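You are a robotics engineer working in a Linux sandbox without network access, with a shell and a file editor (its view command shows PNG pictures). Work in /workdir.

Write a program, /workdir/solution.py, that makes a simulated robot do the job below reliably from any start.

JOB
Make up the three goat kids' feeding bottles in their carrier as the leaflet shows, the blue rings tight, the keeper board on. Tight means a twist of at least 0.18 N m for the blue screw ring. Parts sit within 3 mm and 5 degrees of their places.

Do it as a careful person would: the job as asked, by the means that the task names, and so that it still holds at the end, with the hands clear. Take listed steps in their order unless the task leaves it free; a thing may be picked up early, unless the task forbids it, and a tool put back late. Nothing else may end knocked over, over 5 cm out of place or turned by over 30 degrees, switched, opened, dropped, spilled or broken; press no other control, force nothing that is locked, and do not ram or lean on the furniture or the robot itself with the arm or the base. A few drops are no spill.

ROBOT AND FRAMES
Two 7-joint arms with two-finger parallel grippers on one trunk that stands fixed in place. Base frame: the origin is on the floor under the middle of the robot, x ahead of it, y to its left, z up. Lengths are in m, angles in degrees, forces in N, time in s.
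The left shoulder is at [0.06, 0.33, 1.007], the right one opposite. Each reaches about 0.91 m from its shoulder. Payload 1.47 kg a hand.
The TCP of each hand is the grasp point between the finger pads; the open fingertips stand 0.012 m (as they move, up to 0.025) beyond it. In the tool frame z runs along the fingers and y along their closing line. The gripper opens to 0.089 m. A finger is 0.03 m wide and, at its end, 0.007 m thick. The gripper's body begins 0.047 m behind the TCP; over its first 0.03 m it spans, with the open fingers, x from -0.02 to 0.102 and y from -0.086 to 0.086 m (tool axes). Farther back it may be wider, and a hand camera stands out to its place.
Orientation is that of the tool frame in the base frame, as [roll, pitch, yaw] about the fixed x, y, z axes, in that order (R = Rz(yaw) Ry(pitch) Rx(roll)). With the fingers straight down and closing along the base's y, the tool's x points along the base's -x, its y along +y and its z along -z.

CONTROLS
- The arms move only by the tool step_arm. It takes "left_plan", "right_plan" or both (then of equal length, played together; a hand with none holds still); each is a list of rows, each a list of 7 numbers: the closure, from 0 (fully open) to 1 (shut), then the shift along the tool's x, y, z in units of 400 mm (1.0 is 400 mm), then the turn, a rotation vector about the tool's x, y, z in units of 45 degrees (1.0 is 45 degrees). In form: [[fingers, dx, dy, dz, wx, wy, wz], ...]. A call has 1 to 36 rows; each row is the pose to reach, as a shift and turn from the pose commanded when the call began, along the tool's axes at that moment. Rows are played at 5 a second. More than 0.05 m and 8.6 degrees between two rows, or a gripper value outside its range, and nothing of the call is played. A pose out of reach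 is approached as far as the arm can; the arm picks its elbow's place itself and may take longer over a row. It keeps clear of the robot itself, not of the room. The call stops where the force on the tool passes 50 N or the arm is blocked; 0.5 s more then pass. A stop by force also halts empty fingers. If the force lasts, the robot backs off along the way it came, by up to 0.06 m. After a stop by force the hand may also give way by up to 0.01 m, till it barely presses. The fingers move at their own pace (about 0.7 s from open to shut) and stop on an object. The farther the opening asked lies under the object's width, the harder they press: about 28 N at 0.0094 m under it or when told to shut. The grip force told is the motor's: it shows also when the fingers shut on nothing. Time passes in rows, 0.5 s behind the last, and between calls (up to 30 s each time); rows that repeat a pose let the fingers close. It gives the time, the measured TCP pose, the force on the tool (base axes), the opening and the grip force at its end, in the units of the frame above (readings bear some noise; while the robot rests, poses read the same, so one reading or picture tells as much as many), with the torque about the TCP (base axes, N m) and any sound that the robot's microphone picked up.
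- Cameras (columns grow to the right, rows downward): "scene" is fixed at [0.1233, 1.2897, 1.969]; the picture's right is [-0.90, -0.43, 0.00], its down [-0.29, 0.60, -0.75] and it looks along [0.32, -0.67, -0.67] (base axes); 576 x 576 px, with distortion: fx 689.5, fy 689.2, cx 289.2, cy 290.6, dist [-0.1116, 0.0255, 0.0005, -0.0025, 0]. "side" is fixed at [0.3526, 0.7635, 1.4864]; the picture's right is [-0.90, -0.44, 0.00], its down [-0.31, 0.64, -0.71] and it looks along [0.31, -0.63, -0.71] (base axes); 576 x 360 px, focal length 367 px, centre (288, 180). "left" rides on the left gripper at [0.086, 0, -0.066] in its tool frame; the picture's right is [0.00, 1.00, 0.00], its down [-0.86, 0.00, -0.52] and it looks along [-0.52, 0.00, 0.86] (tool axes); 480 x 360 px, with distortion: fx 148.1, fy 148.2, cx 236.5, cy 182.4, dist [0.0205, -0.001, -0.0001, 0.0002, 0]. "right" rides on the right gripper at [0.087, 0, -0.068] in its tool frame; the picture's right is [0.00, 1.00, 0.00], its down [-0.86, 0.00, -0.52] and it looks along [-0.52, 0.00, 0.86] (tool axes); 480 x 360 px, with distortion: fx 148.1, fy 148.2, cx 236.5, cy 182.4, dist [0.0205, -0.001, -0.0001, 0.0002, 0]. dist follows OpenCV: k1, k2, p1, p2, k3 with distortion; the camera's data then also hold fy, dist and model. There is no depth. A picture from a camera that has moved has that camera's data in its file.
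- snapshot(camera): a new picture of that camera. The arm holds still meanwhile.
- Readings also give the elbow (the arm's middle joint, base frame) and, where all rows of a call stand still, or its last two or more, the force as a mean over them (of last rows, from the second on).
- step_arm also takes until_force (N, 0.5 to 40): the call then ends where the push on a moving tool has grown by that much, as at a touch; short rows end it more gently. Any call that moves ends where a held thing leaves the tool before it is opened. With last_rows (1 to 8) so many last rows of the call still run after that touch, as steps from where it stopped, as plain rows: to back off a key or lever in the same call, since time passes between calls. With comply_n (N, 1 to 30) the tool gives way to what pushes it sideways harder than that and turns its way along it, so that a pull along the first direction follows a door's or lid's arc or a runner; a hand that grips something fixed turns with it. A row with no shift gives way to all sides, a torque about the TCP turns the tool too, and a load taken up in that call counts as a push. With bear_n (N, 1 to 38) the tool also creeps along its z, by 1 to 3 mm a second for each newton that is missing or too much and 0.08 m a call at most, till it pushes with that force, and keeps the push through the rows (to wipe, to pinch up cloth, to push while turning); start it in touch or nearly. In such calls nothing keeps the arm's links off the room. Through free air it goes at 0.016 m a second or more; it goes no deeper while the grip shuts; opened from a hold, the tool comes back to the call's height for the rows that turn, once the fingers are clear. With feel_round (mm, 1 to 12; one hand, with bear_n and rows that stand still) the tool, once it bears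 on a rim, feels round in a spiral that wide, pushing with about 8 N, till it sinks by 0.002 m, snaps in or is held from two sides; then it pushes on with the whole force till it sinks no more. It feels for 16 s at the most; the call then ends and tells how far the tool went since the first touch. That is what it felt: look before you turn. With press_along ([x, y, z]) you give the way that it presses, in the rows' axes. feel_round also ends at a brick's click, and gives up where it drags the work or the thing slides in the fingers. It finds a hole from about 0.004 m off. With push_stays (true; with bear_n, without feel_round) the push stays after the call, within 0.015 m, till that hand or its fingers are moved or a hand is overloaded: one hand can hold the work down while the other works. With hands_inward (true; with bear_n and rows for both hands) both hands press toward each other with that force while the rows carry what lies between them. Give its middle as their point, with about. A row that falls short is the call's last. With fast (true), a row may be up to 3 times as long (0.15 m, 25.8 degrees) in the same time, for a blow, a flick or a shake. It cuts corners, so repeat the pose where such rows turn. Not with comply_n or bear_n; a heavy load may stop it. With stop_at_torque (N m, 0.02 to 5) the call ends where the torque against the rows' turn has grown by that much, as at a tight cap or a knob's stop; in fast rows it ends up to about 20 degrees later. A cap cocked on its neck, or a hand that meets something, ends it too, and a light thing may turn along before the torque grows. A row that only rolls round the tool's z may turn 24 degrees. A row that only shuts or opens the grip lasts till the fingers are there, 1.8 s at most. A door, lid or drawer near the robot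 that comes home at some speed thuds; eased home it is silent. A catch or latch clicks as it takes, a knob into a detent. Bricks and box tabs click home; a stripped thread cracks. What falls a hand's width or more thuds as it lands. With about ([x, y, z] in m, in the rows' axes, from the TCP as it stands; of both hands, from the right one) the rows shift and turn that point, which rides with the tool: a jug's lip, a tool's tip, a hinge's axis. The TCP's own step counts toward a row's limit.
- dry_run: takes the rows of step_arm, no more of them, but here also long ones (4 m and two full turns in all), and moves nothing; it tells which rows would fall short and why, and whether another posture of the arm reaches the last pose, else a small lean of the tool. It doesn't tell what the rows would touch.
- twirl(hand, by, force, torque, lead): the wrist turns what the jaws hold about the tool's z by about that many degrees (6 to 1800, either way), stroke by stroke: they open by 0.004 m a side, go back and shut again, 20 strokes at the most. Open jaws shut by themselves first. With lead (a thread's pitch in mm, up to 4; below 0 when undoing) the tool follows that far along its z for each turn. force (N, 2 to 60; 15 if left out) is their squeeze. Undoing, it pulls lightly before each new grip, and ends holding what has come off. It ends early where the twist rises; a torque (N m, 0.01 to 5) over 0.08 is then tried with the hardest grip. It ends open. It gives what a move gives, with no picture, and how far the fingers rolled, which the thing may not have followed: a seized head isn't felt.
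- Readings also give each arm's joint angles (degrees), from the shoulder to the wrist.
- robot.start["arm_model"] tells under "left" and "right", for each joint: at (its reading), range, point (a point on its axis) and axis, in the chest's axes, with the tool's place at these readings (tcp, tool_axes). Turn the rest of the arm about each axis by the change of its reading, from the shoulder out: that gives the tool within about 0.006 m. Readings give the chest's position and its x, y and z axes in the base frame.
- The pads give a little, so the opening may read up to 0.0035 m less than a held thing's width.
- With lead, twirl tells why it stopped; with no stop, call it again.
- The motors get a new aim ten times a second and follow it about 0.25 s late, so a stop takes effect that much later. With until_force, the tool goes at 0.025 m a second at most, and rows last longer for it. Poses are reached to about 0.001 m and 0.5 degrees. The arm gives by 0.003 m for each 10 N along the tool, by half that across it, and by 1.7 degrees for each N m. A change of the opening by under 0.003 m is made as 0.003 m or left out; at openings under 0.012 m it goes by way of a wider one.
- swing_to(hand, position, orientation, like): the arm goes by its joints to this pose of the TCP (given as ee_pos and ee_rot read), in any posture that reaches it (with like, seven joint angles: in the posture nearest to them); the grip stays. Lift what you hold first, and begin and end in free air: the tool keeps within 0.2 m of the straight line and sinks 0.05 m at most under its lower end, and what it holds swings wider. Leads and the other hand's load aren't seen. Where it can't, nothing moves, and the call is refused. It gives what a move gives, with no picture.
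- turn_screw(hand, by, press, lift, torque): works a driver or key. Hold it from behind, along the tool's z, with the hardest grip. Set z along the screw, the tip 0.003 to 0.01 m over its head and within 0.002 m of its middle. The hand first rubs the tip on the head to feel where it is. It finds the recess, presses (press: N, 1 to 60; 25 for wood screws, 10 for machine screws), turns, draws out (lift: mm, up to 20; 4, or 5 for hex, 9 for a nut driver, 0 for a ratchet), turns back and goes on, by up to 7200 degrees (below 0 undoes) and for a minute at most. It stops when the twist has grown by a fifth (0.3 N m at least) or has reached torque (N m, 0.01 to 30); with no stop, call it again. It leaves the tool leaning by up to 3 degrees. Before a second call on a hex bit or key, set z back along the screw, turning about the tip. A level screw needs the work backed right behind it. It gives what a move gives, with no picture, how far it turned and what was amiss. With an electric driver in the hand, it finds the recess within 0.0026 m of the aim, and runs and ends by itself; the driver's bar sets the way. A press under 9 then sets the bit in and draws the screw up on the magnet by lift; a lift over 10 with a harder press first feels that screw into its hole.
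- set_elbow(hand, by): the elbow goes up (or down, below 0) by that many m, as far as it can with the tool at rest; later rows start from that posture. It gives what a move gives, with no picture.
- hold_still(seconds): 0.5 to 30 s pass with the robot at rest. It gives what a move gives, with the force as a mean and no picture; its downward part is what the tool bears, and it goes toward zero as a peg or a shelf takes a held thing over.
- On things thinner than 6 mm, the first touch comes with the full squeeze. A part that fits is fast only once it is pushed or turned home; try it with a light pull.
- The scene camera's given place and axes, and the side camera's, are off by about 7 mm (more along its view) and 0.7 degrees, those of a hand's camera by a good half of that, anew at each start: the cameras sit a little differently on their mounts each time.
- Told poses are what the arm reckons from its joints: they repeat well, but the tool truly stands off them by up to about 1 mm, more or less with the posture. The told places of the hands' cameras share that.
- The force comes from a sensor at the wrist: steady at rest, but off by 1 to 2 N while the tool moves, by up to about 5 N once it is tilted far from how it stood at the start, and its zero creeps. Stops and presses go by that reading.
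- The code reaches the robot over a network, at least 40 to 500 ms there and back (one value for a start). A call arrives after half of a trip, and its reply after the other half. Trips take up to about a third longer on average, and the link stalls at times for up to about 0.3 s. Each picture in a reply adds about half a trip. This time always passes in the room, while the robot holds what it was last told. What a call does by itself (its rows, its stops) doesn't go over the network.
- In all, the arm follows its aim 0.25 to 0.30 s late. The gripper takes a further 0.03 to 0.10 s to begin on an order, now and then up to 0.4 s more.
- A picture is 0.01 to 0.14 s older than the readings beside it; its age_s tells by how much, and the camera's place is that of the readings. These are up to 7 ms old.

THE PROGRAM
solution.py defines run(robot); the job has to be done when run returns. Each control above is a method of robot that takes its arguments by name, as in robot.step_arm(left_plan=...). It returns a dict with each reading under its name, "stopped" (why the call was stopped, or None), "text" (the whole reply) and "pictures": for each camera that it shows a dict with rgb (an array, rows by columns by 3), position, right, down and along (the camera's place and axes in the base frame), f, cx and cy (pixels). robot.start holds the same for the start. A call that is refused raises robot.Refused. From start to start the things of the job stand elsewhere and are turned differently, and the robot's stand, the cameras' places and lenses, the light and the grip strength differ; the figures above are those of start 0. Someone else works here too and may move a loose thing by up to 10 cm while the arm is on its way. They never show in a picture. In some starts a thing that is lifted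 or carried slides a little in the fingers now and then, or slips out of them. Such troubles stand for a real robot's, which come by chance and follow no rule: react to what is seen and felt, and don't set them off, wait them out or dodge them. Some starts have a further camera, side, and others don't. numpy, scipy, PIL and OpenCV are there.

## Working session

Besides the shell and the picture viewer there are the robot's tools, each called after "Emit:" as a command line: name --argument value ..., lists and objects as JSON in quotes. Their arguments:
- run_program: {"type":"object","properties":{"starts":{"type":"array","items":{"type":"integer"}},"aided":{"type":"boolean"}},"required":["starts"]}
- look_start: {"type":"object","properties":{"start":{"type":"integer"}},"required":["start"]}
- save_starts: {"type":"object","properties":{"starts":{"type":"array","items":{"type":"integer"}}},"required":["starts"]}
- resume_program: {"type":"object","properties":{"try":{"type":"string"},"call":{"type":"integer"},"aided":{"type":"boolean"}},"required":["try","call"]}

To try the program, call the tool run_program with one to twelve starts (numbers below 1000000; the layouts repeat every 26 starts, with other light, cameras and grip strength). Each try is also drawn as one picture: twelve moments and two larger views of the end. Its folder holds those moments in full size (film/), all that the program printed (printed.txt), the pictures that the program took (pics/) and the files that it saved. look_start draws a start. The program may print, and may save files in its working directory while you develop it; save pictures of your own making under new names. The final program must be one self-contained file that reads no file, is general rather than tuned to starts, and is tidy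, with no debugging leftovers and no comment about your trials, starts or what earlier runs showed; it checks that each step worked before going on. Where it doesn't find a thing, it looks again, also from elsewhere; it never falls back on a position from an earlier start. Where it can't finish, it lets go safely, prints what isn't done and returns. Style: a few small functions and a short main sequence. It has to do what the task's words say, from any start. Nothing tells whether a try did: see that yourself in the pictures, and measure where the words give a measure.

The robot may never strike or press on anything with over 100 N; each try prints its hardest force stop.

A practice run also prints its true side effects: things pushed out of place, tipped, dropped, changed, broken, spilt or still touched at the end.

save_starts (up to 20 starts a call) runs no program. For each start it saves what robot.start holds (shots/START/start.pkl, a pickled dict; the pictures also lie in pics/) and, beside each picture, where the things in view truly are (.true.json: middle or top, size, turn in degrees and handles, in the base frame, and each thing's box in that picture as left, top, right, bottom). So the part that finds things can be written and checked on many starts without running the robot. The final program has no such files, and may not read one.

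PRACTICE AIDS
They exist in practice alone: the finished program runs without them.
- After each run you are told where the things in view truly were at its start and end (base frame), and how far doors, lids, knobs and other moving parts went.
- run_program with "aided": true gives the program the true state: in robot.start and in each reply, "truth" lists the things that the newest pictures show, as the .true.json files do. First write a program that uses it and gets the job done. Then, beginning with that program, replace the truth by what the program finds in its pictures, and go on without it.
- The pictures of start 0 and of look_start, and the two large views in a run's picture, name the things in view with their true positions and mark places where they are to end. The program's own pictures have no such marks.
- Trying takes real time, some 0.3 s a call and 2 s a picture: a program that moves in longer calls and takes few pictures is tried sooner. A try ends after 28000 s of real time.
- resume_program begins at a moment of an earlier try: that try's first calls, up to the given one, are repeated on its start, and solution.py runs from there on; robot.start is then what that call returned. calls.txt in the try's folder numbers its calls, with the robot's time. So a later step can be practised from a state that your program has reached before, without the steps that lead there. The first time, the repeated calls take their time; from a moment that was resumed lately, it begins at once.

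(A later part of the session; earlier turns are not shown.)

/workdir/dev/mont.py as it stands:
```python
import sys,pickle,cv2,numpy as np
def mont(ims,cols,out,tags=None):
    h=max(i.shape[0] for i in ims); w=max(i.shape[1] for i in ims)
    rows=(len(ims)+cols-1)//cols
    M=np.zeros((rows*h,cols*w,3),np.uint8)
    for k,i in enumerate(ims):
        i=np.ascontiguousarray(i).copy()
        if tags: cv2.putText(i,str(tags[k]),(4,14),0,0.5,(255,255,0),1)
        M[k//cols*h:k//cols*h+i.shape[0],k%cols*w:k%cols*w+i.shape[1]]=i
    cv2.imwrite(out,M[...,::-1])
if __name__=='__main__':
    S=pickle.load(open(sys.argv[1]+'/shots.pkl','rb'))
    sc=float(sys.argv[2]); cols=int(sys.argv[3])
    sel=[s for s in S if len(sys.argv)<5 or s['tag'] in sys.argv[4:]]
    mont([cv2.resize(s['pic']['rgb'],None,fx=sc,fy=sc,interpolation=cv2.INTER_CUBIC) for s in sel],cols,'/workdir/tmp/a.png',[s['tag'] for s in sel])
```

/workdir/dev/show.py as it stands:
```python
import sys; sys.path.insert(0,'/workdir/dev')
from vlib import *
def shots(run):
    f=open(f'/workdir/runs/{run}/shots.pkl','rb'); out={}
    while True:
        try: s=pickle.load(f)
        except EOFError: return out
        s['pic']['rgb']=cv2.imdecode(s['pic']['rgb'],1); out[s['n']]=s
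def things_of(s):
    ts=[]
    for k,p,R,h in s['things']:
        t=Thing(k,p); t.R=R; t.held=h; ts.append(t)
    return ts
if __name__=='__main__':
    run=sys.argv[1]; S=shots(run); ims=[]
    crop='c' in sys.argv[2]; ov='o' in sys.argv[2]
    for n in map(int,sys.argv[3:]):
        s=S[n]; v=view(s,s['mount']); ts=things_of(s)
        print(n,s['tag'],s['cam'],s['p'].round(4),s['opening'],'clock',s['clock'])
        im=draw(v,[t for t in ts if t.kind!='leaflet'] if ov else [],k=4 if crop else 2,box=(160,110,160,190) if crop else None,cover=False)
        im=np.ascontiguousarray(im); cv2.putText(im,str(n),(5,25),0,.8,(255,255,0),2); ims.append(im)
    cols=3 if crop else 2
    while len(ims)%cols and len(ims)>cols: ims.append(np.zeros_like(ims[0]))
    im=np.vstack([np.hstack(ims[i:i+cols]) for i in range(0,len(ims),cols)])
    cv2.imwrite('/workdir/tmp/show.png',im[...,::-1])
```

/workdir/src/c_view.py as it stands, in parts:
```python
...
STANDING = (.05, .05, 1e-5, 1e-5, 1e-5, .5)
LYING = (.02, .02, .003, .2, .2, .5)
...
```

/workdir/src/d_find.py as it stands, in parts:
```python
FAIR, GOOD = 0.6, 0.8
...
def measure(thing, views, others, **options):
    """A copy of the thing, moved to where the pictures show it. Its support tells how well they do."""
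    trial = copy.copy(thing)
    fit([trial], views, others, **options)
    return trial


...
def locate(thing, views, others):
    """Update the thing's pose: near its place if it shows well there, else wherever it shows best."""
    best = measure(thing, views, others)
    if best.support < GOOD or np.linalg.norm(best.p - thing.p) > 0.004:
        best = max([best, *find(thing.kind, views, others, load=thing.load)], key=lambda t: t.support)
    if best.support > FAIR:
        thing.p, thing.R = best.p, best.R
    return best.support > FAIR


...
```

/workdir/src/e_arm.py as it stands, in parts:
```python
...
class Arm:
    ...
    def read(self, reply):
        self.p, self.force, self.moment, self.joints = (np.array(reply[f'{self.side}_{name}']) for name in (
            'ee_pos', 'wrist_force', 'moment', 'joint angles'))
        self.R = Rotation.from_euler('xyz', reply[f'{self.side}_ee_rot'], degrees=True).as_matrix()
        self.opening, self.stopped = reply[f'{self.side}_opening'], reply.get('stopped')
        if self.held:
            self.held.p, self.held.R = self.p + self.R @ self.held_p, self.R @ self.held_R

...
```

```bash
cd /workdir && W=150 dev/brief 025 | head -90; tail -30 runs/025_start18/log.txt | cut -c1-200
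```

```text
== runs/025_start17 7 done; passes 6; twists   581.6 END cpu 52
  89.5    SLIP? #16 bottle e[0.3 0.2 7.5] tilt0/0 y0.2 open 0.0353
 161.2 FALL valve lean 70 [([0.665, -0.111, 0.751], 0), ([0.575, -0.209, 0.751], 0), ([0.591, -0.248, 0.751], 0)] call 90
 193.7   SEARCHED valve e[0.1 0.4 0.4] tilt0/0
 252.6 FALL teat lean 70 [([0.707, 0.428, 0.751], 106), ([0.732, -0.16, 0.764], 0), ([0.693, -0.23, 0.764], 0)] call 143
 284.6   SEARCHED teat e[-1.8 1.1 1.0] tilt106/108
 312.9    SLIP? #49 teat e[-1.0 0.8 -1.2] tilt30/33 open 0.0249
 352.2   SEARCHED teat e[-1.7 1.2 0.4] tilt106/104
 373.7    SLIP? #61 teat e[-1.0 0.5 -2.5] tilt21/20 open 0.0249
 419.1   SEARCHED teat e[-0.7 0.7 0.0] tilt0/0
 479.7 FALL ring lean -30 [] call 274
 511.4   SEARCHED ring no-truth
 529.1   MOVED #85 target [0.674 0.397] by [0.1 -1.0] ring no-truth
 538.9    SLIP? #87 ring e[-2.5 -0.6 0.4] tilt180/0 open 0.0431
== runs/025_start18 6 done; passes 5; twists   622.6 END cpu 62
 169.5 FALL valve lean 60 [([0.595, -0.268, 0.751], 0), ([0.58, -0.131, 0.751], 0), ([0.641, -0.262, 0.751], 0)] call 90
 203.6   SEARCHED valve e[0.2 -0.1 0.4] tilt0/0
 258.9    TEXT 140  stopped in row 3 (left hand): the held thing left the tool; the commanded pose is now the 
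 258.9    DROP left [0.6005, -0.0398, 0.8356] 0.0 teat {'name': 'red rubber teat', 'centre': [0.63, -0.08, 0.764], 'size': [0.035, 0.035, 0.048], 'yaw
 266.5 FALL teat lean 60 [([0.63, -0.08, 0.764], 0), ([0.678, -0.133, 0.764], 0), ([0.725, -0.25, 0.764], 0)] call 146
 300.2   SEARCHED teat e[-0.6 -1.1 0.0] tilt0/0
 367.0 FALL ring lean -30 [] call 202
 400.1   SEARCHED ring no-truth
 464.4   SEARCHED ring e[-1.5 -1.0 0.3] tilt90/94
 492.4    SLIP? #75 ring e[-1.0 -0.3 1.0] tilt178/5 open 0.0433
 537.7   SEARCHED ring e[-0.1 -1.5 2.9] tilt180/176
 558.4   UNSEEN #86 ring e[2.8 -1.9 2.9] tilt180/176
 560.1 take #87 left False ring [0.582 0.398 0.765] h-2 l-30 open 0.0577
 565.3   UNSEEN #89 ring e[2.8 -1.9 2.9] tilt180/176
 567.0 take #90 left False ring [0.583 0.397 0.765] h-3 l-30 open 0.0577
 572.3   UNSEEN #92 ring e[3.1 -1.9 2.9] tilt180/176
 574.0 take #93 left False ring [0.582 0.397 0.765] h-3 l-30 open 0.0577
 579.2   UNSEEN #95 ring e[3.1 -2.1 2.9] tilt180/176
 580.8 take #96 left False ring [0.582 0.397 0.765] h-2 l-30 open 0.0577
 586.1   UNSEEN #98 ring e[3.1 -2.1 2.9] tilt180/176
 587.8 take #99 left False ring [0.582 0.398 0.765] h-3 l-30 open 0.0577
 593.0   UNSEEN #101 ring e[2.9 -2.1 2.9] tilt180/176
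 594.7 take #102 left False ring [0.582 0.397 0.765] h-2 l-30 open 0.0577
 600.0   UNSEEN #104 ring e[3.0 -1.8 2.9] tilt180/176
 601.6 take #105 left False ring [0.582 0.397 0.765] h-3 l-30 open 0.0577
 606.8   UNSEEN #107 ring e[2.4 -1.8 2.9] tilt180/176
 608.4 take #108 left False ring [0.582 0.397 0.765] h-3 l-30 open 0.0577
 608.4 TROUBLE gave up ring a ring could not be gripped
 622.6    TEXT 362 try_to_take stopped in row 2 (left hand): the held thing left the tool; the commanded pose is now the 
 622.6    DROP left [0.571, 0.1675, 0.7847] 0.0277 board {'name': 'dark keeper board', 'centre': [0.571, 0.167, 0.746], 'size': [0.284, 0.059, 0.012],
 622.6 TROUBLE in try_to_take the left arm stopped: stopped in row 2 (left hand): the held thing left the tool; the commanded pose is now the measured
  File "solution.py", line 1145, in run
  File "solution.py", line 1172, in _run
  File "solution.py", line 770, in take
  File "solution.py", line 1104, in g
  File "solution.py", line 760, in try_to_take
  File "solution.py", line 482, in rise
  File "solution.py", line 472, in move
== runs/025_start21 6 done; passes 6; twists   590.9 END cpu 49
 207.8 FALL valve lean 60 [([0.614, -0.293, 0.751], 0), ([0.648, -0.11, 0.751], 0), ([0.577, -0.165, 0.751], 0)] call 112
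 242.7   SEARCHED valve e[-0.1 -0.1 0.4] tilt0/0
 307.8 FALL teat lean 60 [([0.681, -0.04, 0.764], 0), ([0.613, -0.144, 0.751], 106), ([0.703, -0.234, 0.764], 0)] call 165
 341.9   SEARCHED teat e[-0.3 0.4 0.5] tilt106/105
 382.1   ROOM for teat
 401.5    TEXT 215 set_down stopped in row 22 (right hand): the held thing left the tool; the commanded pose is now th
 401.5    DROP right [0.5436, -0.1466, 0.8198] 0.0 teat {'name': 'red rubber teat', 'centre': [0.559, -0.123, 0.751], 'size': [0.035, 0.035, 0.048], '
 401.5 TROUBLE in set_down the right arm stopped: stopped in row 22 (right hand): the held thing left the tool; the commanded pose is now the measured
 401.5 TROUBLE gave up teat the right arm stopped: stopped in row 22 (right hand): the held thing left the tool; the commanded pose is now the measure
 445.9   SEARCHED teat e[-1.1 -0.9 0.7] tilt106/106
 484.5 FALL ring lean -30 [([0.81, -0.019, 0.751], 0), ([0.666, 0.376, 0.751], 180), ([0.856, -0.22, 0.751], 0)] call 257
 518.4   SEARCHED ring e[-0.7 -0.5 2.0] tilt180/179
 534.6   MOVED #83 target [0.664 0.374] by [-3.1 -0.9] ring e[-2.4 -1.5 0.0] tilt180/0
 534.6 take #83 left False ring [0.664 0.374 0.74 ] h24 l-20 open 0.0573
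 550.6    SLIP? #86 ring e[-0.8 -0.3 -0.2] tilt180/0 open 0.0435
 575.1    SLIP? #89 board no-truth open 0.0589
== runs/025_start22 6 done; passes 3; twists   477.5 END cpu 38
 185.8 FALL valve lean 60 [([0.586, -0.054, 0.751], 0), ([0.567, -0.107, 0.751], 0), ([0.592, -0.239, 0.751], 0)] call 95
 222.5   SEARCHED valve e[-1.0 -0.6 0.4] tilt0/0
 261.9   MOVED #36 target [ 0.679 -0.021] by [27.7 51.7] teat e[-0.5 -1.0 0.0] tilt0/0
 261.9 take #36 left False teat [ 0.679 -0.021  0.74 ] h-34 l15 open 0.0259
 265.5   MOVED #37 target [0.697 0.014] by [18.5 35.4] teat e[0.0 0.3 0.0] tilt0/0
 265.5 take #37 left False teat [0.697 0.014 0.74 ] h-30 l15 open 0.0259
 295.6 FALL teat lean -30 [([0.562, 0.352, 0.751], 106), ([0.666, -0.132, 0.764], 0), ([0.687, -0.214, 0.764], 0)] call 153
 331.6   SEARCHED teat e[1.0 -0.2 -0.0] tilt106/107
 331.6 TROUBLE in make_room there is no room to grip a teat call 174
 331.6 TROUBLE gave up teat there is no room to grip a teat
 373.6 FALL ring lean 60 [([0.73, -0.074, 0.751], 0), ([0.858, -0.081, 0.751], 0), ([0.781, -0.168, 0.751], 0)] call 192
 410.5   SEARCHED ring e[-0.8 0.4 0.0] tilt0/0
 606.8   UNSEEN #107 ring e[2.4 -1.8 2.9] tilt180/176 s0.92/585
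 608.4 take #108 left False ring [0.582 0.397 0.765] h-3 l-30 open 0.0577 q[21,56,-43,71,25,94,-24]
 608.4 TROUBLE gave up ring a ring could not be gripped
 622.6    TEXT 362 try_to_take stopped in row 2 (left hand): the held thing left the tool; the commanded pose is now the 
 622.6    DROP left [0.571, 0.1675, 0.7847] 0.0277 board {'name': 'dark keeper board', 'centre': [0.571, 0.167, 0.746], 'size': [0.284, 0.059, 0.012], 'yaw': -80.0, 'tilt': 0, 'foot_top_z': [0.74, 0.7
 622.6 TROUBLE in try_to_take the left arm stopped: stopped in row 2 (left hand): the held thing left the tool; the commanded pose is now the measured one call 364
 622.6 Traceback (most recent call last):
  File "solution.py", line 1145, in run
    try: _run(Spy(robot))
         ~~~~^^^^^^^^^^^^
  File "solution.py", line 1172, in _run
    job.set_down(job.take(job.of_kind('board')[0])); log('DONE board')
                 ~~~~~~~~^^^^^^^^^^^^^^^^^^^^^^^^^
  File "solution.py", line 770, in take
    elif self.try_to_take(arm, thing, pose(*way)):
         ~~~~~~~~~~~~~~~~^^^^^^^^^^^^^^^^^^^^^^^^
  File "solution.py", line 1104, in g
    try: r = f(s, *a, **k)
             ~^^^^^^^^^^^^
  File "solution.py", line 760, in try_to_take
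    arm.rise(0.02)
    ~~~~~~~~^^^^^^
  File "solution.py", line 482, in rise
    self.move((self.p + UP * by, self.R))
    ~~~~~~~~~^^^^^^^^^^^^^^^^^^^^^^^^^^^^
  File "solution.py", line 472, in move
    raise Trouble(f'the {self.side} arm stopped: {self.stopped}')
<run_path>.Trouble: the left arm stopped: stopped in row 2 (left hand): the held thing left the tool; the commanded pose is now the measured one

 622.6 END cpu 62
```

```bash
cd /workdir && python3 - <<'E'
s=open('src/d_find.py').read()
old=s[s.index("    best = measure(thing, views, others)\n    if best.support < GOOD"):s.index("        best = max([best, *find")]
new='''    best = measure(thing, views, others, freedom=STANDING if thing.upright else LYING)
    if thing.upright and (best.support < GOOD or np.linalg.norm(best.p - thing.p) > 0.004):
'''
s=s.replace(old,new)
open('src/d_find.py','w').write(s)
E
dev/mk h
```

```text
1147 solution.py
```

Emit:
run_program --starts '[43,44,46,47,48,49,51,37,39,40]' --aided true

```text
start 43: the program ran to its end; ended at 779 s after 486 calls; force stops 0; side effects: none; picture: runs/026_start43/film.png
truly, at the start (base frame, m): wooden bottle carrier middle [0.735, 0.159, 0.807], turned -83.0 degrees; square feeding bottle middle [0.563, 0.41, 0.799], turned -79.0 degrees; yellow flow valve middle [0.665, -0.111, 0.751], turned -92.0 degrees; red rubber teat middle [0.665, -0.026, 0.764], turned -68.0 degrees; square feeding bottle middle [0.732, 0.538, 0.799], turned -101.0 degrees; yellow flow valve middle [0.576, -0.133, 0.751], turned -107.0 degrees; red rubber teat middle [0.732, -0.16, 0.764], turned -107.0 degrees; square feeding bottle middle [0.724, 0.411, 0.799], turned -81.0 degrees; yellow flow valve middle [0.591, -0.248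, 0.751], turned -80.0 degrees; red rubber teat middle [0.693, -0.23, 0.764], turned -100.0 degrees; dark keeper board middle [0.563, 0.14, 0.746], turned -96.0 degrees; blue screw ring middle [0.751, -0.061, 0.751], turned -12.0 degrees; blue screw ring middle [0.84, -0.125, 0.751], turned 37.0 degrees; blue screw ring middle [0.826, -0.215, 0.751], turned 5.0 degrees
truly, at the end (base frame, m): wooden bottle carrier middle [0.735, 0.159, 0.807], turned -83.0 degrees; square feeding bottle middle [0.745, 0.076, 0.814], turned -86.0 degrees; yellow flow valve middle [0.735, 0.159, 0.876], turned -71.0 degrees; red rubber teat middle [0.746, 0.076, 0.899], turned -64.0 degrees; square feeding bottle middle [0.725, 0.242, 0.814], turned -86.0 degrees; yellow flow valve middle [0.746, 0.076, 0.876], turned -88.0 degrees; red rubber teat middle [0.735, 0.159, 0.899], turned -86.0 degrees; square feeding bottle middle [0.735, 0.159, 0.814], turned -85.0 degrees; yellow flow valve middle [0.725, 0.242, 0.876], turned -42.0 degrees; red rubber teat middle [0.725, 0.243, 0.899], turned -66.0 degrees; dark keeper board middle [0.735, 0.159, 0.862], turned -83.0 degrees; blue screw ring middle [0.745, 0.076, 0.87], turned -45.0 degrees; blue screw ring middle [0.725, 0.242, 0.87], turned 48.0 degrees; blue screw ring middle [0.735, 0.159, 0.87], turned 46.0 degrees

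start 44: the program ran to its end; ended at 717 s after 426 calls; force stops 0; side effects: none; picture: runs/026_start44/film.png
truly, at the start (base frame, m): wooden bottle carrier middle [0.718, 0.147, 0.807], turned -103.0 degrees; square feeding bottle middle [0.562, 0.378, 0.799], turned -98.0 degrees; yellow flow valve middle [0.568, -0.041, 0.751], turned -77.0 degrees; red rubber teat middle [0.648, -0.066, 0.764], turned -111.0 degrees; square feeding bottle middle [0.641, 0.533, 0.799], turned -71.0 degrees; yellow flow valve middle [0.58, -0.131, 0.751], turned -93.0 degrees; red rubber teat middle [0.678, -0.133, 0.764], turned -97.0 degrees; square feeding bottle middle [0.713, 0.391, 0.799], turned -75.0 degrees; yellow flow valve middle [0.641, -0.262, 0.751], turned -86.0 degrees; red rubber teat middle [0.725, -0.25, 0.764], turned -89.0 degrees; dark keeper board middle [0.571, 0.168, 0.746], turned -80.0 degrees; blue screw ring middle [0.761, -0.082, 0.751], turned -5.0 degrees; blue screw ring middle [0.84, -0.138, 0.751], turned 8.0 degrees; blue screw ring middle [0.855, -0.214, 0.751], turned -2.0 degrees
truly, at the end (base frame, m): wooden bottle carrier middle [0.718, 0.147, 0.807], turned -103.0 degrees; square feeding bottle middle [0.7, 0.065, 0.814], turned -103.0 degrees; yellow flow valve middle [0.7, 0.065, 0.876], turned -64.0 degrees; red rubber teat middle [0.7, 0.065, 0.899], turned -100.0 degrees; square feeding bottle middle [0.719, 0.147, 0.814], turned -103.0 degrees; yellow flow valve middle [0.718, 0.148, 0.876], turned -68.0 degrees; red rubber teat middle [0.718, 0.148, 0.899], turned -78.0 degrees; square feeding bottle middle [0.737, 0.23, 0.814], turned -103.0 degrees; yellow flow valve middle [0.737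, 0.23, 0.876], turned -50.0 degrees; red rubber teat middle [0.737, 0.23, 0.899], turned -52.0 degrees; dark keeper board middle [0.571, 0.168, 0.746], turned -80.0 degrees; blue screw ring middle [0.774, 0.017, 0.751], turned -9.0 degrees; blue screw ring middle [0.84, -0.138, 0.751], turned 8.0 degrees; blue screw ring middle [0.855, -0.214, 0.751], turned -2.0 degrees
Stopped: there is no room to grip a ring. Not fitted: ring, ring, ring, board

start 46: the program ran to its end; ended at 810 s after 482 calls; force stops 0; side effects: none; picture: runs/026_start46/film.png
truly, at the start (base frame, m): wooden bottle carrier middle [0.675, 0.158, 0.807], turned -89.0 degrees; square feeding bottle middle [0.606, 0.36, 0.799], turned -74.0 degrees; yellow flow valve middle [0.565, -0.064, 0.751], turned -78.0 degrees; red rubber teat middle [0.673, -0.069, 0.764], turned -100.0 degrees; square feeding bottle middle [0.573, 0.497, 0.799], turned -101.0 degrees; yellow flow valve middle [0.547, -0.136, 0.751], turned -108.0 degrees; red rubber teat middle [0.728, -0.165, 0.764], turned -86.0 degrees; square feeding bottle middle [0.715, 0.381, 0.799], turned -54.0 degrees; yellow flow valve middle [0.606, -0.168, 0.751], turned -90.0 degrees; red rubber teat middle [0.666, -0.15, 0.764], turned -102.0 degrees; dark keeper board middle [0.576, 0.141, 0.746], turned -91.0 degrees; blue screw ring middle [0.804, -0.004, 0.751], turned -9.0 degrees; blue screw ring middle [0.756, -0.07, 0.751], turned -5.0 degrees; blue screw ring middle [0.734, -0.242, 0.751], turned 6.0 degrees
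truly, at the end (base frame, m): wooden bottle carrier middle [0.676, 0.158, 0.807], turned -89.0 degrees; square feeding bottle middle [0.676, 0.158, 0.814], turned -91.0 degrees; yellow flow valve middle [0.675, 0.158, 0.876], turned -56.0 degrees; red rubber teat middle [0.678, 0.074, 0.899], turned -93.0 degrees; square feeding bottle middle [0.674, 0.242, 0.814], turned -91.0 degrees; yellow flow valve middle [0.678, 0.074, 0.876], turned -88.0 degrees; red rubber teat middle [0.674, 0.243, 0.899], turned -53.0 degrees; square feeding bottle middle [0.677, 0.074, 0.814], turned -91.0 degrees; yellow flow valve middle [0.674, 0.243, 0.876], turned -44.0 degrees; red rubber teat middle [0.675, 0.159, 0.899], turned -83.0 degrees; dark keeper board middle [0.675, 0.158, 0.862], turned -89.0 degrees; blue screw ring middle [0.676, 0.158, 0.87], turned 3.0 degrees; blue screw ring middle [0.677, 0.074, 0.87], turned -52.0 degrees; blue screw ring middle [0.674, 0.242, 0.87], turned 21.0 degrees

start 47: the program ran to its end; ended at 949 s after 527 calls; force stops 0; side effects: none; picture: runs/026_start47/film.png
truly, at the start (base frame, m): wooden bottle carrier middle [0.691, 0.148, 0.807], turned -87.0 degrees; square feeding bottle middle [0.561, 0.369, 0.799], turned -98.0 degrees; yellow flow valve middle [0.569, -0.069, 0.751], turned -104.0 degrees; red rubber teat middle [0.681, -0.04, 0.764], turned -105.0 degrees; square feeding bottle middle [0.63, 0.53, 0.799], turned -85.0 degrees; yellow flow valve middle [0.648, -0.11, 0.751], turned -101.0 degrees; red rubber teat middle [0.709, -0.129, 0.764], turned -94.0 degrees; square feeding bottle middle [0.642, 0.436, 0.799], turned -66.0 degrees; yellow flow valve middle [0.577, -0.165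, 0.751], turned -96.0 degrees; red rubber teat middle [0.703, -0.234, 0.764], turned -58.0 degrees; dark keeper board middle [0.572, 0.15, 0.746], turned -86.0 degrees; blue screw ring middle [0.81, -0.019, 0.751], turned -15.0 degrees; blue screw ring middle [0.767, -0.103, 0.751], turned 7.0 degrees; blue screw ring middle [0.856, -0.22, 0.751], turned 22.0 degrees
truly, at the end (base frame, m): wooden bottle carrier middle [0.691, 0.148, 0.807], turned -87.0 degrees; square feeding bottle middle [0.691, 0.148, 0.814], turned -89.0 degrees; yellow flow valve middle [0.696, 0.065, 0.876], turned -92.0 degrees; red rubber teat middle [0.691, 0.148, 0.899], turned -157.0 degrees; square feeding bottle middle [0.687, 0.232, 0.814], turned -89.0 degrees; yellow flow valve middle [0.687, 0.233, 0.876], turned -80.0 degrees; red rubber teat middle [0.696, 0.065, 0.899], turned -90.0 degrees; square feeding bottle middle [0.696, 0.064, 0.814], turned -89.0 degrees; yellow flow valve middle [0.691, 0.148, 0.876], turned -82.0 degrees; red rubber teat middle [0.687, 0.232, 0.899], turned -27.0 degrees; dark keeper board middle [0.692, 0.148, 0.862], turned -87.0 degrees; blue screw ring middle [0.691, 0.148, 0.87], turned -2.0 degrees; blue screw ring middle [0.696, 0.064, 0.87], turned -5.0 degrees; blue screw ring middle [0.687, 0.232, 0.87], turned 35.0 degrees

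start 48: the program ran to its end; ended at 857 s after 494 calls; force stops 0; side effects: none; picture: runs/026_start48/film.png
truly, at the start (base frame, m): wooden bottle carrier middle [0.729, 0.139, 0.807], turned -68.0 degrees; square feeding bottle middle [0.683, 0.345, 0.799], turned -88.0 degrees; yellow flow valve middle [0.586, -0.054, 0.751], turned -106.0 degrees; red rubber teat middle [0.652, -0.073, 0.764], turned -82.0 degrees; square feeding bottle middle [0.596, 0.453, 0.799], turned -63.0 degrees; yellow flow valve middle [0.553, -0.144, 0.751], turned -116.0 degrees; red rubber teat middle [0.666, -0.132, 0.764], turned -75.0 degrees; square feeding bottle middle [0.731, 0.452, 0.799], turned -58.0 degrees; yellow flow valve middle [0.592, -0.239, 0.751], turned -100.0 degrees; red rubber teat middle [0.687, -0.214, 0.764], turned -120.0 degrees; dark keeper board middle [0.589, 0.177, 0.746], turned -89.0 degrees; blue screw ring middle [0.747, -0.083, 0.751], turned -16.0 degrees; blue screw ring middle [0.858, -0.081, 0.751], turned 29.0 degrees; blue screw ring middle [0.781, -0.168, 0.751], turned -26.0 degrees
truly, at the end (base frame, m): wooden bottle carrier middle [0.728, 0.138, 0.807], turned -68.0 degrees; square feeding bottle middle [0.698, 0.216, 0.814], turned -70.0 degrees; yellow flow valve middle [0.729, 0.138, 0.876], turned -89.0 degrees; red rubber teat middle [0.76, 0.061, 0.899], turned -69.0 degrees; square feeding bottle middle [0.728, 0.138, 0.814], turned -71.0 degrees; yellow flow valve middle [0.759, 0.06, 0.876], turned -88.0 degrees; red rubber teat middle [0.728, 0.139, 0.899], turned -54.0 degrees; square feeding bottle middle [0.759, 0.06, 0.814], turned -71.0 degrees; yellow flow valve middle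 [0.698, 0.217, 0.876], turned -65.0 degrees; red rubber teat middle [0.698, 0.216, 0.899], turned -90.0 degrees; dark keeper board middle [0.728, 0.139, 0.862], turned -69.0 degrees; blue screw ring middle [0.759, 0.06, 0.87], turned -14.0 degrees; blue screw ring middle [0.698, 0.216, 0.87], turned 49.0 degrees; blue screw ring middle [0.728, 0.138, 0.87], turned -2.0 degrees

start 49: the program ran to its end; ended at 984 s after 641 calls; force stops 0; side effects: none; picture: runs/026_start49/film.png
truly, at the start (base frame, m): wooden bottle carrier middle [0.707, 0.144, 0.807], turned -80.0 degrees; square feeding bottle middle [0.559, 0.391, 0.799], turned -101.0 degrees; yellow flow valve middle [0.57, 0.004, 0.751], turned -77.0 degrees; red rubber teat middle [0.685, -0.071, 0.764], turned -97.0 degrees; square feeding bottle middle [0.57, 0.523, 0.799], turned -60.0 degrees; yellow flow valve middle [0.547, -0.113, 0.751], turned -123.0 degrees; red rubber teat middle [0.692, -0.138, 0.764], turned -89.0 degrees; square feeding bottle middle [0.694, 0.409, 0.799], turned -83.0 degrees; yellow flow valve middle [0.618, -0.112, 0.751], turned -67.0 degrees; red rubber teat middle [0.677, -0.251, 0.764], turned -96.0 degrees; dark keeper board middle [0.557, 0.188, 0.746], turned -93.0 degrees; blue screw ring middle [0.769, -0.088, 0.751], turned -4.0 degrees; blue screw ring middle [0.858, -0.164, 0.751], turned -14.0 degrees; blue screw ring middle [0.777, -0.161, 0.751], turned 26.0 degrees
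truly, at the end (base frame, m): wooden bottle carrier middle [0.706, 0.144, 0.807], turned -81.0 degrees; square feeding bottle middle [0.692, 0.227, 0.814], turned -82.0 degrees; yellow flow valve middle [0.706, 0.144, 0.876], turned -63.0 degrees; red rubber teat middle [0.72, 0.061, 0.899], turned -89.0 degrees; square feeding bottle middle [0.72, 0.061, 0.814], turned -83.0 degrees; red rubber teat middle [0.706, 0.144, 0.899], turned -71.0 degrees; square feeding bottle middle [0.706, 0.144, 0.814], turned -83.0 degrees; yellow flow valve middle [0.692, 0.227, 0.876], turned -37.0 degrees; red rubber teat middle [0.692, 0.226, 0.899], turned -56.0 degrees; dark keeper board middle [0.557, 0.188, 0.746], turned -93.0 degrees; blue screw ring middle [0.72, 0.061, 0.87], turned -39.0 degrees; blue screw ring middle [0.858, -0.164, 0.751], turned -14.0 degrees; blue screw ring middle [0.706, 0.144, 0.87], turned 55.0 degrees
Stopped: a ring could not be gripped. Not fitted: ring, board

start 51: the program ran to its end; ended at 825 s after 505 calls; force stops 0; side effects: none; picture: runs/026_start51/film.png
truly, at the start (base frame, m): wooden bottle carrier middle [0.695, 0.15, 0.807], turned -94.0 degrees; square feeding bottle middle [0.568, 0.4, 0.799], turned -86.0 degrees; yellow flow valve middle [0.587, -0.033, 0.751], turned -57.0 degrees; red rubber teat middle [0.666, -0.039, 0.764], turned -54.0 degrees; square feeding bottle middle [0.656, 0.525, 0.799], turned -79.0 degrees; yellow flow valve middle [0.683, -0.181, 0.751], turned -106.0 degrees; red rubber teat middle [0.649, -0.118, 0.764], turned -97.0 degrees; square feeding bottle middle [0.674, 0.388, 0.799], turned -54.0 degrees; yellow flow valve middle [0.587, -0.121, 0.751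], turned -94.0 degrees; red rubber teat middle [0.762, -0.244, 0.764], turned -79.0 degrees; dark keeper board middle [0.569, 0.179, 0.746], turned -87.0 degrees; blue screw ring middle [0.75, -0.072, 0.751], turned -10.0 degrees; blue screw ring middle [0.847, -0.091, 0.751], turned -22.0 degrees; blue screw ring middle [0.778, -0.171, 0.751], turned -19.0 degrees
truly, at the end (base frame, m): wooden bottle carrier middle [0.695, 0.15, 0.807], turned -94.0 degrees; square feeding bottle middle [0.695, 0.15, 0.814], turned -97.0 degrees; yellow flow valve middle [0.689, 0.066, 0.876], turned -61.0 degrees; red rubber teat middle [0.695, 0.15, 0.899], turned -106.0 degrees; square feeding bottle middle [0.701, 0.233, 0.814], turned -96.0 degrees; yellow flow valve middle [0.701, 0.234, 0.876], turned -69.0 degrees; red rubber teat middle [0.688, 0.066, 0.899], turned -91.0 degrees; square feeding bottle middle [0.689, 0.066, 0.814], turned -97.0 degrees; yellow flow valve middle [0.695, 0.15, 0.876], turned -73.0 degrees; red rubber teat middle [0.701, 0.234, 0.899], turned -41.0 degrees; dark keeper board middle [0.696, 0.149, 0.862], turned -94.0 degrees; blue screw ring middle [0.689, 0.066, 0.87], turned -68.0 degrees; blue screw ring middle [0.701, 0.233, 0.87], turned -34.0 degrees; blue screw ring middle [0.695, 0.15, 0.87], turned 13.0 degrees

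start 37: the program ran to its end; ended at 800 s after 537 calls; force stops 0; side effects: none; picture: runs/026_start37/film.png
truly, at the start (base frame, m): wooden bottle carrier middle [0.695, 0.189, 0.807], turned -84.0 degrees; square feeding bottle middle [0.617, 0.401, 0.799], turned -100.0 degrees; yellow flow valve middle [0.572, -0.005, 0.751], turned -63.0 degrees; red rubber teat middle [0.679, -0.058, 0.764], turned -101.0 degrees; square feeding bottle middle [0.622, 0.504, 0.799], turned -104.0 degrees; yellow flow valve middle [0.593, -0.12, 0.751], turned -70.0 degrees; red rubber teat middle [0.682, -0.125, 0.764], turned -69.0 degrees; square feeding bottle middle [0.718, 0.417, 0.799], turned -100.0 degrees; yellow flow valve middle [0.547, -0.194, 0.751], turned -82.0 degrees; red rubber teat middle [0.651, -0.212, 0.764], turned -63.0 degrees; dark keeper board middle [0.59, 0.193, 0.746], turned -92.0 degrees; blue screw ring middle [0.768, -0.038, 0.751], turned -2.0 degrees; blue screw ring middle [0.858, -0.168, 0.751], turned -22.0 degrees; blue screw ring middle [0.736, -0.191, 0.751], turned 5.0 degrees
truly, at the end (base frame, m): wooden bottle carrier middle [0.695, 0.189, 0.807], turned -84.0 degrees; square feeding bottle middle [0.704, 0.105, 0.814], turned -86.0 degrees; yellow flow valve middle [0.695, 0.189, 0.876], turned -51.0 degrees; red rubber teat middle [0.704, 0.105, 0.899], turned -87.0 degrees; square feeding bottle middle [0.686, 0.272, 0.814], turned -86.0 degrees; yellow flow valve middle [0.686, 0.273, 0.876], turned -38.0 degrees; red rubber teat middle [0.695, 0.188, 0.899], turned -66.0 degrees; square feeding bottle middle [0.695, 0.189, 0.814], turned -86.0 degrees; red rubber teat middle [0.686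, 0.273, 0.899], turned -27.0 degrees; dark keeper board middle [0.695, 0.188, 0.862], turned -84.0 degrees; blue screw ring middle [0.704, 0.105, 0.87], turned -25.0 degrees; blue screw ring middle [0.686, 0.272, 0.87], turned -24.0 degrees; blue screw ring middle [0.695, 0.189, 0.87], turned 3.0 degrees

start 39: the program ran to its end; ended at 122 s after 63 calls; force stops 0; side effects: none; picture: runs/026_start39/film.png
truly, at the start (base frame, m): wooden bottle carrier middle [0.7, 0.16, 0.807], turned -89.0 degrees; square feeding bottle middle [0.585, 0.379, 0.799], turned -93.0 degrees; yellow flow valve middle [0.603, -0.048, 0.751], turned -87.0 degrees; red rubber teat middle [0.665, -0.061, 0.764], turned -101.0 degrees; square feeding bottle middle [0.587, 0.49, 0.799], turned -113.0 degrees; yellow flow valve middle [0.548, -0.124, 0.751], turned -78.0 degrees; red rubber teat middle [0.658, -0.123, 0.764], turned -65.0 degrees; square feeding bottle middle [0.685, 0.464, 0.799], turned -60.0 degrees; yellow flow valve middle [0.559, -0.193, 0.751], turned -72.0 degrees; red rubber teat middle [0.685, -0.2, 0.764], turned -113.0 degrees; dark keeper board middle [0.602, 0.147, 0.746], turned -89.0 degrees; blue screw ring middle [0.771, -0.101, 0.751], turned -24.0 degrees; blue screw ring middle [0.845, -0.029, 0.751], turned -9.0 degrees; blue screw ring middle [0.809, -0.235, 0.751], turned -12.0 degrees
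truly, at the end (base frame, m): wooden bottle carrier middle [0.7, 0.16, 0.807], turned -89.0 degrees; square feeding bottle middle [0.585, 0.379, 0.799], turned -93.0 degrees; yellow flow valve middle [0.603, -0.048, 0.751], turned -87.0 degrees; red rubber teat middle [0.665, -0.061, 0.764], turned -101.0 degrees; square feeding bottle middle [0.587, 0.49, 0.799], turned -113.0 degrees; yellow flow valve middle [0.548, -0.124, 0.751], turned -78.0 degrees; red rubber teat middle [0.658, -0.123, 0.764], turned -65.0 degrees; square feeding bottle middle [0.685, 0.464, 0.799], turned -60.0 degrees; yellow flow valve middle [0.559, -0.193, 0.751], turned -72.0 degrees; red rubber teat middle [0.685, -0.2, 0.764], turned -113.0 degrees; dark keeper board middle [0.602, 0.147, 0.746], turned -89.0 degrees; blue screw ring middle [0.771, -0.101, 0.751], turned -24.0 degrees; blue screw ring middle [0.845, -0.029, 0.751], turned -9.0 degrees; blue screw ring middle [0.809, -0.235, 0.751], turned -12.0 degrees
Stopped: these were not found: bottle. Not fitted: bottle, bottle, bottle, valve, valve, valve, teat, teat, teat, ring, ring, ring, board

start 40: the program ran to its end; ended at 842 s after 528 calls; force stops 0; side effects: none; picture: runs/026_start40/film.png
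truly, at the start (base frame, m): wooden bottle carrier middle [0.729, 0.185, 0.807], turned -89.0 degrees; square feeding bottle middle [0.621, 0.385, 0.799], turned -92.0 degrees; yellow flow valve middle [0.629, -0.077, 0.751], turned -105.0 degrees; red rubber teat middle [0.702, -0.017, 0.764], turned -73.0 degrees; square feeding bottle middle [0.568, 0.512, 0.799], turned -64.0 degrees; yellow flow valve middle [0.572, -0.017, 0.751], turned -108.0 degrees; red rubber teat middle [0.665, -0.141, 0.764], turned -81.0 degrees; square feeding bottle middle [0.833, 0.313, 0.799], turned -88.0 degrees; yellow flow valve middle [0.616, -0.248, 0.751], turned -115.0 degrees; red rubber teat middle [0.731, -0.23, 0.764], turned -122.0 degrees; dark keeper board middle [0.606, 0.168, 0.746], turned -101.0 degrees; blue screw ring middle [0.873, -0.044, 0.751], turned 22.0 degrees; blue screw ring middle [0.78, -0.03, 0.751], turned -17.0 degrees; blue screw ring middle [0.742, -0.147, 0.751], turned -21.0 degrees
truly, at the end (base frame, m): wooden bottle carrier middle [0.727, 0.185, 0.807], turned -90.0 degrees; square feeding bottle middle [0.727, 0.185, 0.814], turned -92.0 degrees; yellow flow valve middle [0.727, 0.186, 0.876], turned -84.0 degrees; red rubber teat middle [0.728, 0.101, 0.899], turned -70.0 degrees; square feeding bottle middle [0.728, 0.101, 0.814], turned -92.0 degrees; yellow flow valve middle [0.728, 0.101, 0.876], turned -99.0 degrees; red rubber teat middle [0.727, 0.185, 0.899], turned -65.0 degrees; square feeding bottle middle [0.727, 0.269, 0.814], turned -92.0 degrees; yellow flow valve middle [0.727, 0.27, 0.876], turned -109.0 degrees; red rubber teat middle [0.727, 0.27, 0.899], turned -86.0 degrees; dark keeper board middle [0.728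, 0.185, 0.862], turned -90.0 degrees; blue screw ring middle [0.727, 0.269, 0.87], turned 19.0 degrees; blue screw ring middle [0.728, 0.101, 0.87], turned -72.0 degrees; blue screw ring middle [0.727, 0.185, 0.87], turned -30.0 degrees
```

```bash
cd /workdir; W=140 dev/brief 026 | head -100
```

```text
== runs/026_start37 13 done; passes 2; twists 0.26 0.27 0.29   800.3 END cpu 27
 653.2   MOVED #58 target [ 0.777 -0.1  ] by [56.2 -19.9] ring e[-0.3 -0.9 0.0] tilt0/0
 653.2 take #58 left False ring [ 0.777 -0.1    0.74 ] h-32 l20 open 0.0571
 772.8   DRAWN [0.567 0.194 0.74 ] [ 0.3 -0.7 -0.2]
 772.8   ROOM for board
== runs/026_start39 0 done; passes 0; twists   121.8 END cpu 13
 117.8 TROUBLE in survey these were not found: bottle call 62
== runs/026_start40 13 done; passes 2; twists 0.27 0.29 0.32   842.1 END cpu 28
 262.6   sits valve False [0.7 0.1 -0.6] tilt 0.0 s0.60 ([0.728, 0.269, 0.876], 0)
 262.6 TROUBLE in fit_part a valve did not stay in its place call 158
 360.9    SLIP? #57 teat e[2.7 -0.0 -0.8] tilt1/0 open 0.0108
 674.8    SLIP? #70 ring e[2.3 -1.1 -0.3] tilt0/0 open 0.0436
== runs/026_start43 13 done; passes 3; twists 0.34 0.30 0.27   778.6 END cpu 28
  89.4    SLIP? #16 bottle e[1.0 0.1 5.5] tilt1/0 y1.8 open 0.0352
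 505.8    SLIP? #57 ring e[2.0 -0.7 2.1] tilt1/0 open 0.0432
== runs/026_start44 9 done; passes 5; twists   717.1 END cpu 61
  57.0    TEXT 29 fit_part/put_on/aim heard: thud
  57.0    TEXT 29 fit_part/put_on/aim stopped in row 11 (left hand): the held thing left the tool; the commanded pose is now the
  57.0    DROP left [0.6331, 0.1335, 1.0236] 0.0 bottle {'name': 'square feeding bottle', 'centre': [0.713, 0.391, 0.799], 'size': [0.052, 0
  57.0 TROUBLE in aim the left arm stopped: stopped in row 11 (left hand): the held thing left the tool; the commanded pose is now the measu
  90.5   SEARCHED bottle e[-0.6 0.0 -0.0] tilt0/0 y-0.5
 256.5    TEXT 158 fit_part/put_on/aim heard: thud
 256.5    TEXT 158 fit_part/put_on/aim stopped in row 5 (left hand): the held thing left the tool; the commanded pose is now the 
 256.5    DROP left [0.6389, -0.2278, 0.9472] 0.0 valve {'name': 'yellow flow valve', 'centre': [0.533, -0.265, 0.752], 'size': [0.035, 0.03
 256.5 TROUBLE in aim the left arm stopped: stopped in row 5 (left hand): the held thing left the tool; the commanded pose is now the measur
 290.8   SEARCHED valve e[-6.3 1.6 -0.4] tilt134/129
 312.9    SLIP? #54 valve e[-3.3 1.1 2.6] tilt136/71 open 0.0348
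 358.0   SEARCHED valve e[-0.3 1.2 -1.0] tilt133/136
 382.8    SLIP? #66 valve e[-6.7 -2.1 -1.0] tilt44/46 open 0.0348
 429.9   SEARCHED valve e[-0.6 0.4 -4.7] tilt0/156
 451.3    SLIP? #78 valve e[-3.6 0.2 1.6] tilt90/88 open 0.0344
 496.4   SEARCHED valve e[-0.9 0.5 -4.0] tilt0/148
 516.0    SLIP? #90 valve e[-3.8 -0.4 1.4] tilt89/89 open 0.0344
 556.9   SEARCHED valve e[-0.9 -0.1 0.4] tilt0/0
 710.3   MOVED #120 target [0.774 0.016] by [13.1 97.9] ring e[-0.5 -1.3 -0.0] tilt0/0
 710.3 take #120 left False ring [0.774 0.016 0.74 ] h-20 l30 open 0.0576
 710.3 TROUBLE in make_room there is no room to grip a ring call 425
 710.3 TROUBLE in make_room there is no room to grip a ring call 425
 710.3 TROUBLE in make_room there is no room to grip a ring call 425
 710.3 TROUBLE in make_room there is no room to grip a ring call 425
 710.3 TROUBLE in make_room there is no room to grip a ring call 425
== runs/026_start46 13 done; passes 2; twists 0.41 0.33 0.31   809.4 END cpu 28
 777.9   DRAWN [0.554 0.141 0.74 ] [-0.8  0.7  0. ]
 777.9   ROOM for board
== runs/026_start47 13 done; passes 3; twists 0.27 0.30 0.28   949.1 END cpu 36
 188.4   MOVED #27 target [ 0.545 -0.098] by [-31.3 67.4] valve e[-2.2 1.4 0.4] tilt0/0
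 188.4 take #27 left False valve [ 0.545 -0.098  0.74 ] h-44 l15 open 0.0279
 204.4    TEXT 107 fit_part/put_on/aim heard: thud
 204.4    TEXT 107 fit_part/put_on/aim stopped in row 5 (left hand): the held thing left the tool; the commanded pose is now the 
 204.4    DROP left [0.5529, -0.0763, 0.9464] 0.0 valve {'name': 'yellow flow valve', 'centre': [0.535, -0.163, 0.751], 'size': [0.035, 0.03
 204.4 TROUBLE in aim the left arm stopped: stopped in row 5 (left hand): the held thing left the tool; the commanded pose is now the measur
 242.9   SEARCHED valve e[-0.8 -0.6 0.4] tilt0/0
 330.9    SLIP? #49 teat e[-0.9 0.4 2.5] tilt1/0 open 0.0087
== runs/026_start48 13 done; passes 2; twists 0.30 0.29 0.31   856.4 END cpu 28
== runs/026_start49 11 done; passes 2; twists 0.30 0.41   983.4 END cpu 59
  64.2    SLIP? #12 bottle e[0.1 0.6 3.0] tilt0/0 y-0.2 open 0.0352
 100.4    TEXT 49 fit_part/fetch/try_to_take stopped in row 2 (left hand): the held thing left the tool; the commanded pose is now the 
 100.4    DROP left [0.6926, 0.4095, 0.8891] 0.0 bottle {'name': 'square feeding bottle', 'centre': [0.693, 0.414, 0.799], 'size': [0.052, 0
 100.4 TROUBLE in try_to_take the left arm stopped: stopped in row 2 (left hand): the held thing left the tool; the commanded pose is now th
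 138.7   SEARCHED bottle e[-0.4 0.6 -0.0] tilt0/0 y-1.2
 553.3   UNSEEN #64 ring e[-0.7 -1.8 -0.0] tilt0/0
 555.6 take #65 right False ring [ 0.777 -0.163  0.74 ] h14 l15 open 0.058
 557.6   UNSEEN #66 ring e[-0.4 -1.8 -0.0] tilt0/0
 559.6 take #67 right False ring [ 0.776 -0.163  0.74 ] h13 l15 open 0.058
 565.4   UNSEEN #69 ring e[-0.1 -2.4 0.0] tilt0/0
 567.8   UNSEEN #70 ring e[-0.1 -2.4 0.0] tilt0/0
 606.0   SEARCHED ring e[0.5 -2.1 9.0] tilt0/7
 606.0 take #79 right False ring [ 0.776 -0.164  0.749] h10 l30 open 0.058
 631.3    SLIP? #82 ring e[3.7 0.3 7.9] tilt0/7 open 0.0436
 782.2   UNSEEN #86 ring e[-1.0 -0.4 -0.0] tilt0/0
 784.2 take #87 right False ring [ 0.858 -0.166  0.74 ] h12 l30 open 0.0576
 786.2   UNSEEN #88 ring e[0.2 -1.7 -0.0] tilt0/0
 788.2 take #89 right False ring [ 0.858 -0.166  0.74 ] h11 l30 open 0.0576
 790.3   UNSEEN #90 ring e[0.2 -1.5 -0.0] tilt0/0
 792.3 take #91 right False ring [ 0.858 -0.166  0.74 ] h12 l30 open 0.0576
 794.3   UNSEEN #92 ring e[0.3 -1.7 -0.0] tilt0/0
 796.2 take #93 right False ring [ 0.858 -0.166  0.74 ] h12 l30 open 0.0576
 798.2   UNSEEN #94 ring e[0.4 -1.9 -0.0] tilt0/0
 800.2 take #95 right False ring [ 0.858 -0.165  0.74 ] h11 l30 open 0.0576
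 802.3   UNSEEN #96 ring e[0.1 -1.4 -0.0] tilt0/0
 804.3 take #97 right False ring [ 0.858 -0.166  0.74 ] h12 l30 open 0.0576
 806.3   UNSEEN #98 ring e[0.3 -1.7 -0.0] tilt0/0
 808.4 take #99 right False ring [ 0.858 -0.166  0.74 ] h11 l30 open 0.0576
 810.3   UNSEEN #100 ring e[0.1 -1.7 -0.0] tilt0/0
 812.2 take #101 right False ring [ 0.858 -0.166  0.74 ] h12 l30 open 0.0576
 814.2   UNSEEN #102 ring e[0.1 -1.8 0.0] tilt0/0
 816.1 take #103 right False ring [ 0.858 -0.166  0.74 ] h12 l30 open 0.0576
 818.1   UNSEEN #104 ring e[0.2 -1.7 0.0] tilt0/0
 820.1 take #105 right False ring [ 0.858 -0.166  0.74 ] h12 l30 open 0.0576
 820.1 TROUBLE in fetch a ring could not be gripped call 480
 822.0   UNSEEN #106 ring e[0.3 -1.6 0.0] tilt0/0
 824.1 take #107 right False ring [ 0.858 -0.166  0.74 ] h12 l30 open 0.0576
 826.0   UNSEEN #108 ring e[0.0 -1.9 0.0] tilt0/0
 828.0 take #109 right False ring [ 0.858 -0.166  0.74 ] h11 l30 open 0.0576
 830.0   UNSEEN #110 ring e[0.4 -1.8 0.0] tilt0/0
 832.1 take #111 right False ring [ 0.858 -0.166  0.74 ] h12 l30 open 0.0576
 834.1   UNSEEN #112 ring e[0.4 -1.6 0.0] tilt0/0
 836.1 take #113 right False ring [ 0.858 -0.166  0.74 ] h12 l30 open 0.0576
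 838.1   UNSEEN #114 ring e[0.2 -1.6 0.0] tilt0/0
 840.1 take #115 right False ring [ 0.858 -0.166  0.74 ] h12 l30 open 0.0576
```

```bash
cd /workdir && cat dev/vlib.py; python3 dev/show.py 026_start39 n 5 7 8 9 && cp tmp/show.png tmp/s1.png; python3 dev/show.py 026_start49 co 64 65 86 87 88 89
```

```text
import pickle, sys, time, glob
sys.path.insert(0,'/workdir/dev')
from mont import mont
exec(''.join(open(f).read() for f in sorted(glob.glob('/workdir/src/[a-f]_*.py'))))
KIND={'carrier':'carrier','feeding':'bottle','valve':'valve','teat':'teat','ring':'ring','keeper':'board'}
HALF={'carrier':.0675,'bottle':.059,'valve':.0114,'teat':.024,'ring':.011,'board':.006}
def kind_of(t): return next(v for k,v in KIND.items() if k in t['name'])
def from_truth(t):
    k=kind_of(t); T=Thing(k,np.subtract(t['centre'],[0,0,HALF[k]]),t['yaw']); T.tilt0=t['tilt']
    if abs(T.p[2]-TABLE)<.0012: T.p[2]=TABLE
    T.p0=T.p.copy(); T.yaw0=t['yaw']; return T
def load(run): return pickle.load(open(f'/workdir/runs/{run}/shots.pkl','rb'))
def view(s,mount): return View(s['pic'],mount,s['p'],s['R'],s['opening'])
def draw(v,things,others=(),k=3,box=None,cover=True):
    im=cv2.resize(v.picture['rgb'],None,fx=k,fy=k,interpolation=cv2.INTER_CUBIC)
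    if cover:
        c=cv2.resize((v.cover([])>8).astype(np.uint8),None,fx=k,fy=k,interpolation=cv2.INTER_NEAREST)
        im[(cv2.dilate(c,np.ones((3,3)))-c)>0]=(255,0,255)
    for t in things:
        places,normals=outlines(v,t,v.cover([u for u in (*things,*others) if u is not t]))
        if len(places):
            o=edge_offsets(v,places,normals,t.kind,2); px=v.project(places)
            for p,d in zip(px,o):
                cv2.circle(im,tuple(np.int32((p+.5)*k-.5)),1,(0,255,0) if abs(d)<1 else (255,255,0) if np.isfinite(d) else (255,0,0),-1)
    if box is not None: x,y,w,h=box; im=im[max(0,y*k):(y+h)*k,max(0,x*k):(x+w)*k]
    return im
np.set_printoptions(suppress=True,linewidth=160)
def parts(s): return [t for t in s['truth'] if any(k in t['name'] for k in KIND) and 'leaflet' not in t['name']]
5 survey/tour left [0.6594 0.1694 0.9488] 0.0889 clock 24.4
7 survey/tour left [0.6202 0.16   0.9492] 0.0889 clock 31.0
8 survey/tour left [0.6198 0.2197 0.9504] 0.0889 clock 34.2
9 survey/tour left [0.6199 0.4202 0.9793] 0.0889 clock 37.1
64 fit_part/fetch/try_to_take right [ 0.7754 -0.1633  0.7761] 0.058 clock 553.3
65 fit_part/fetch/try_to_take right [ 0.7757 -0.1637  0.821 ] 0.058 clock 555.6
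86 fit_part/fetch/try_to_take right [ 0.8508 -0.1651  0.8217] 0.0576 clock 782.2
87 fit_part/fetch/try_to_take right [ 0.851  -0.1658  0.8672] 0.0576 clock 784.2
88 fit_part/fetch/try_to_take right [ 0.851  -0.1673  0.8213] 0.0576 clock 786.2
89 fit_part/fetch/try_to_take right [ 0.8515 -0.1672  0.866 ] 0.0576 clock 788.2
```

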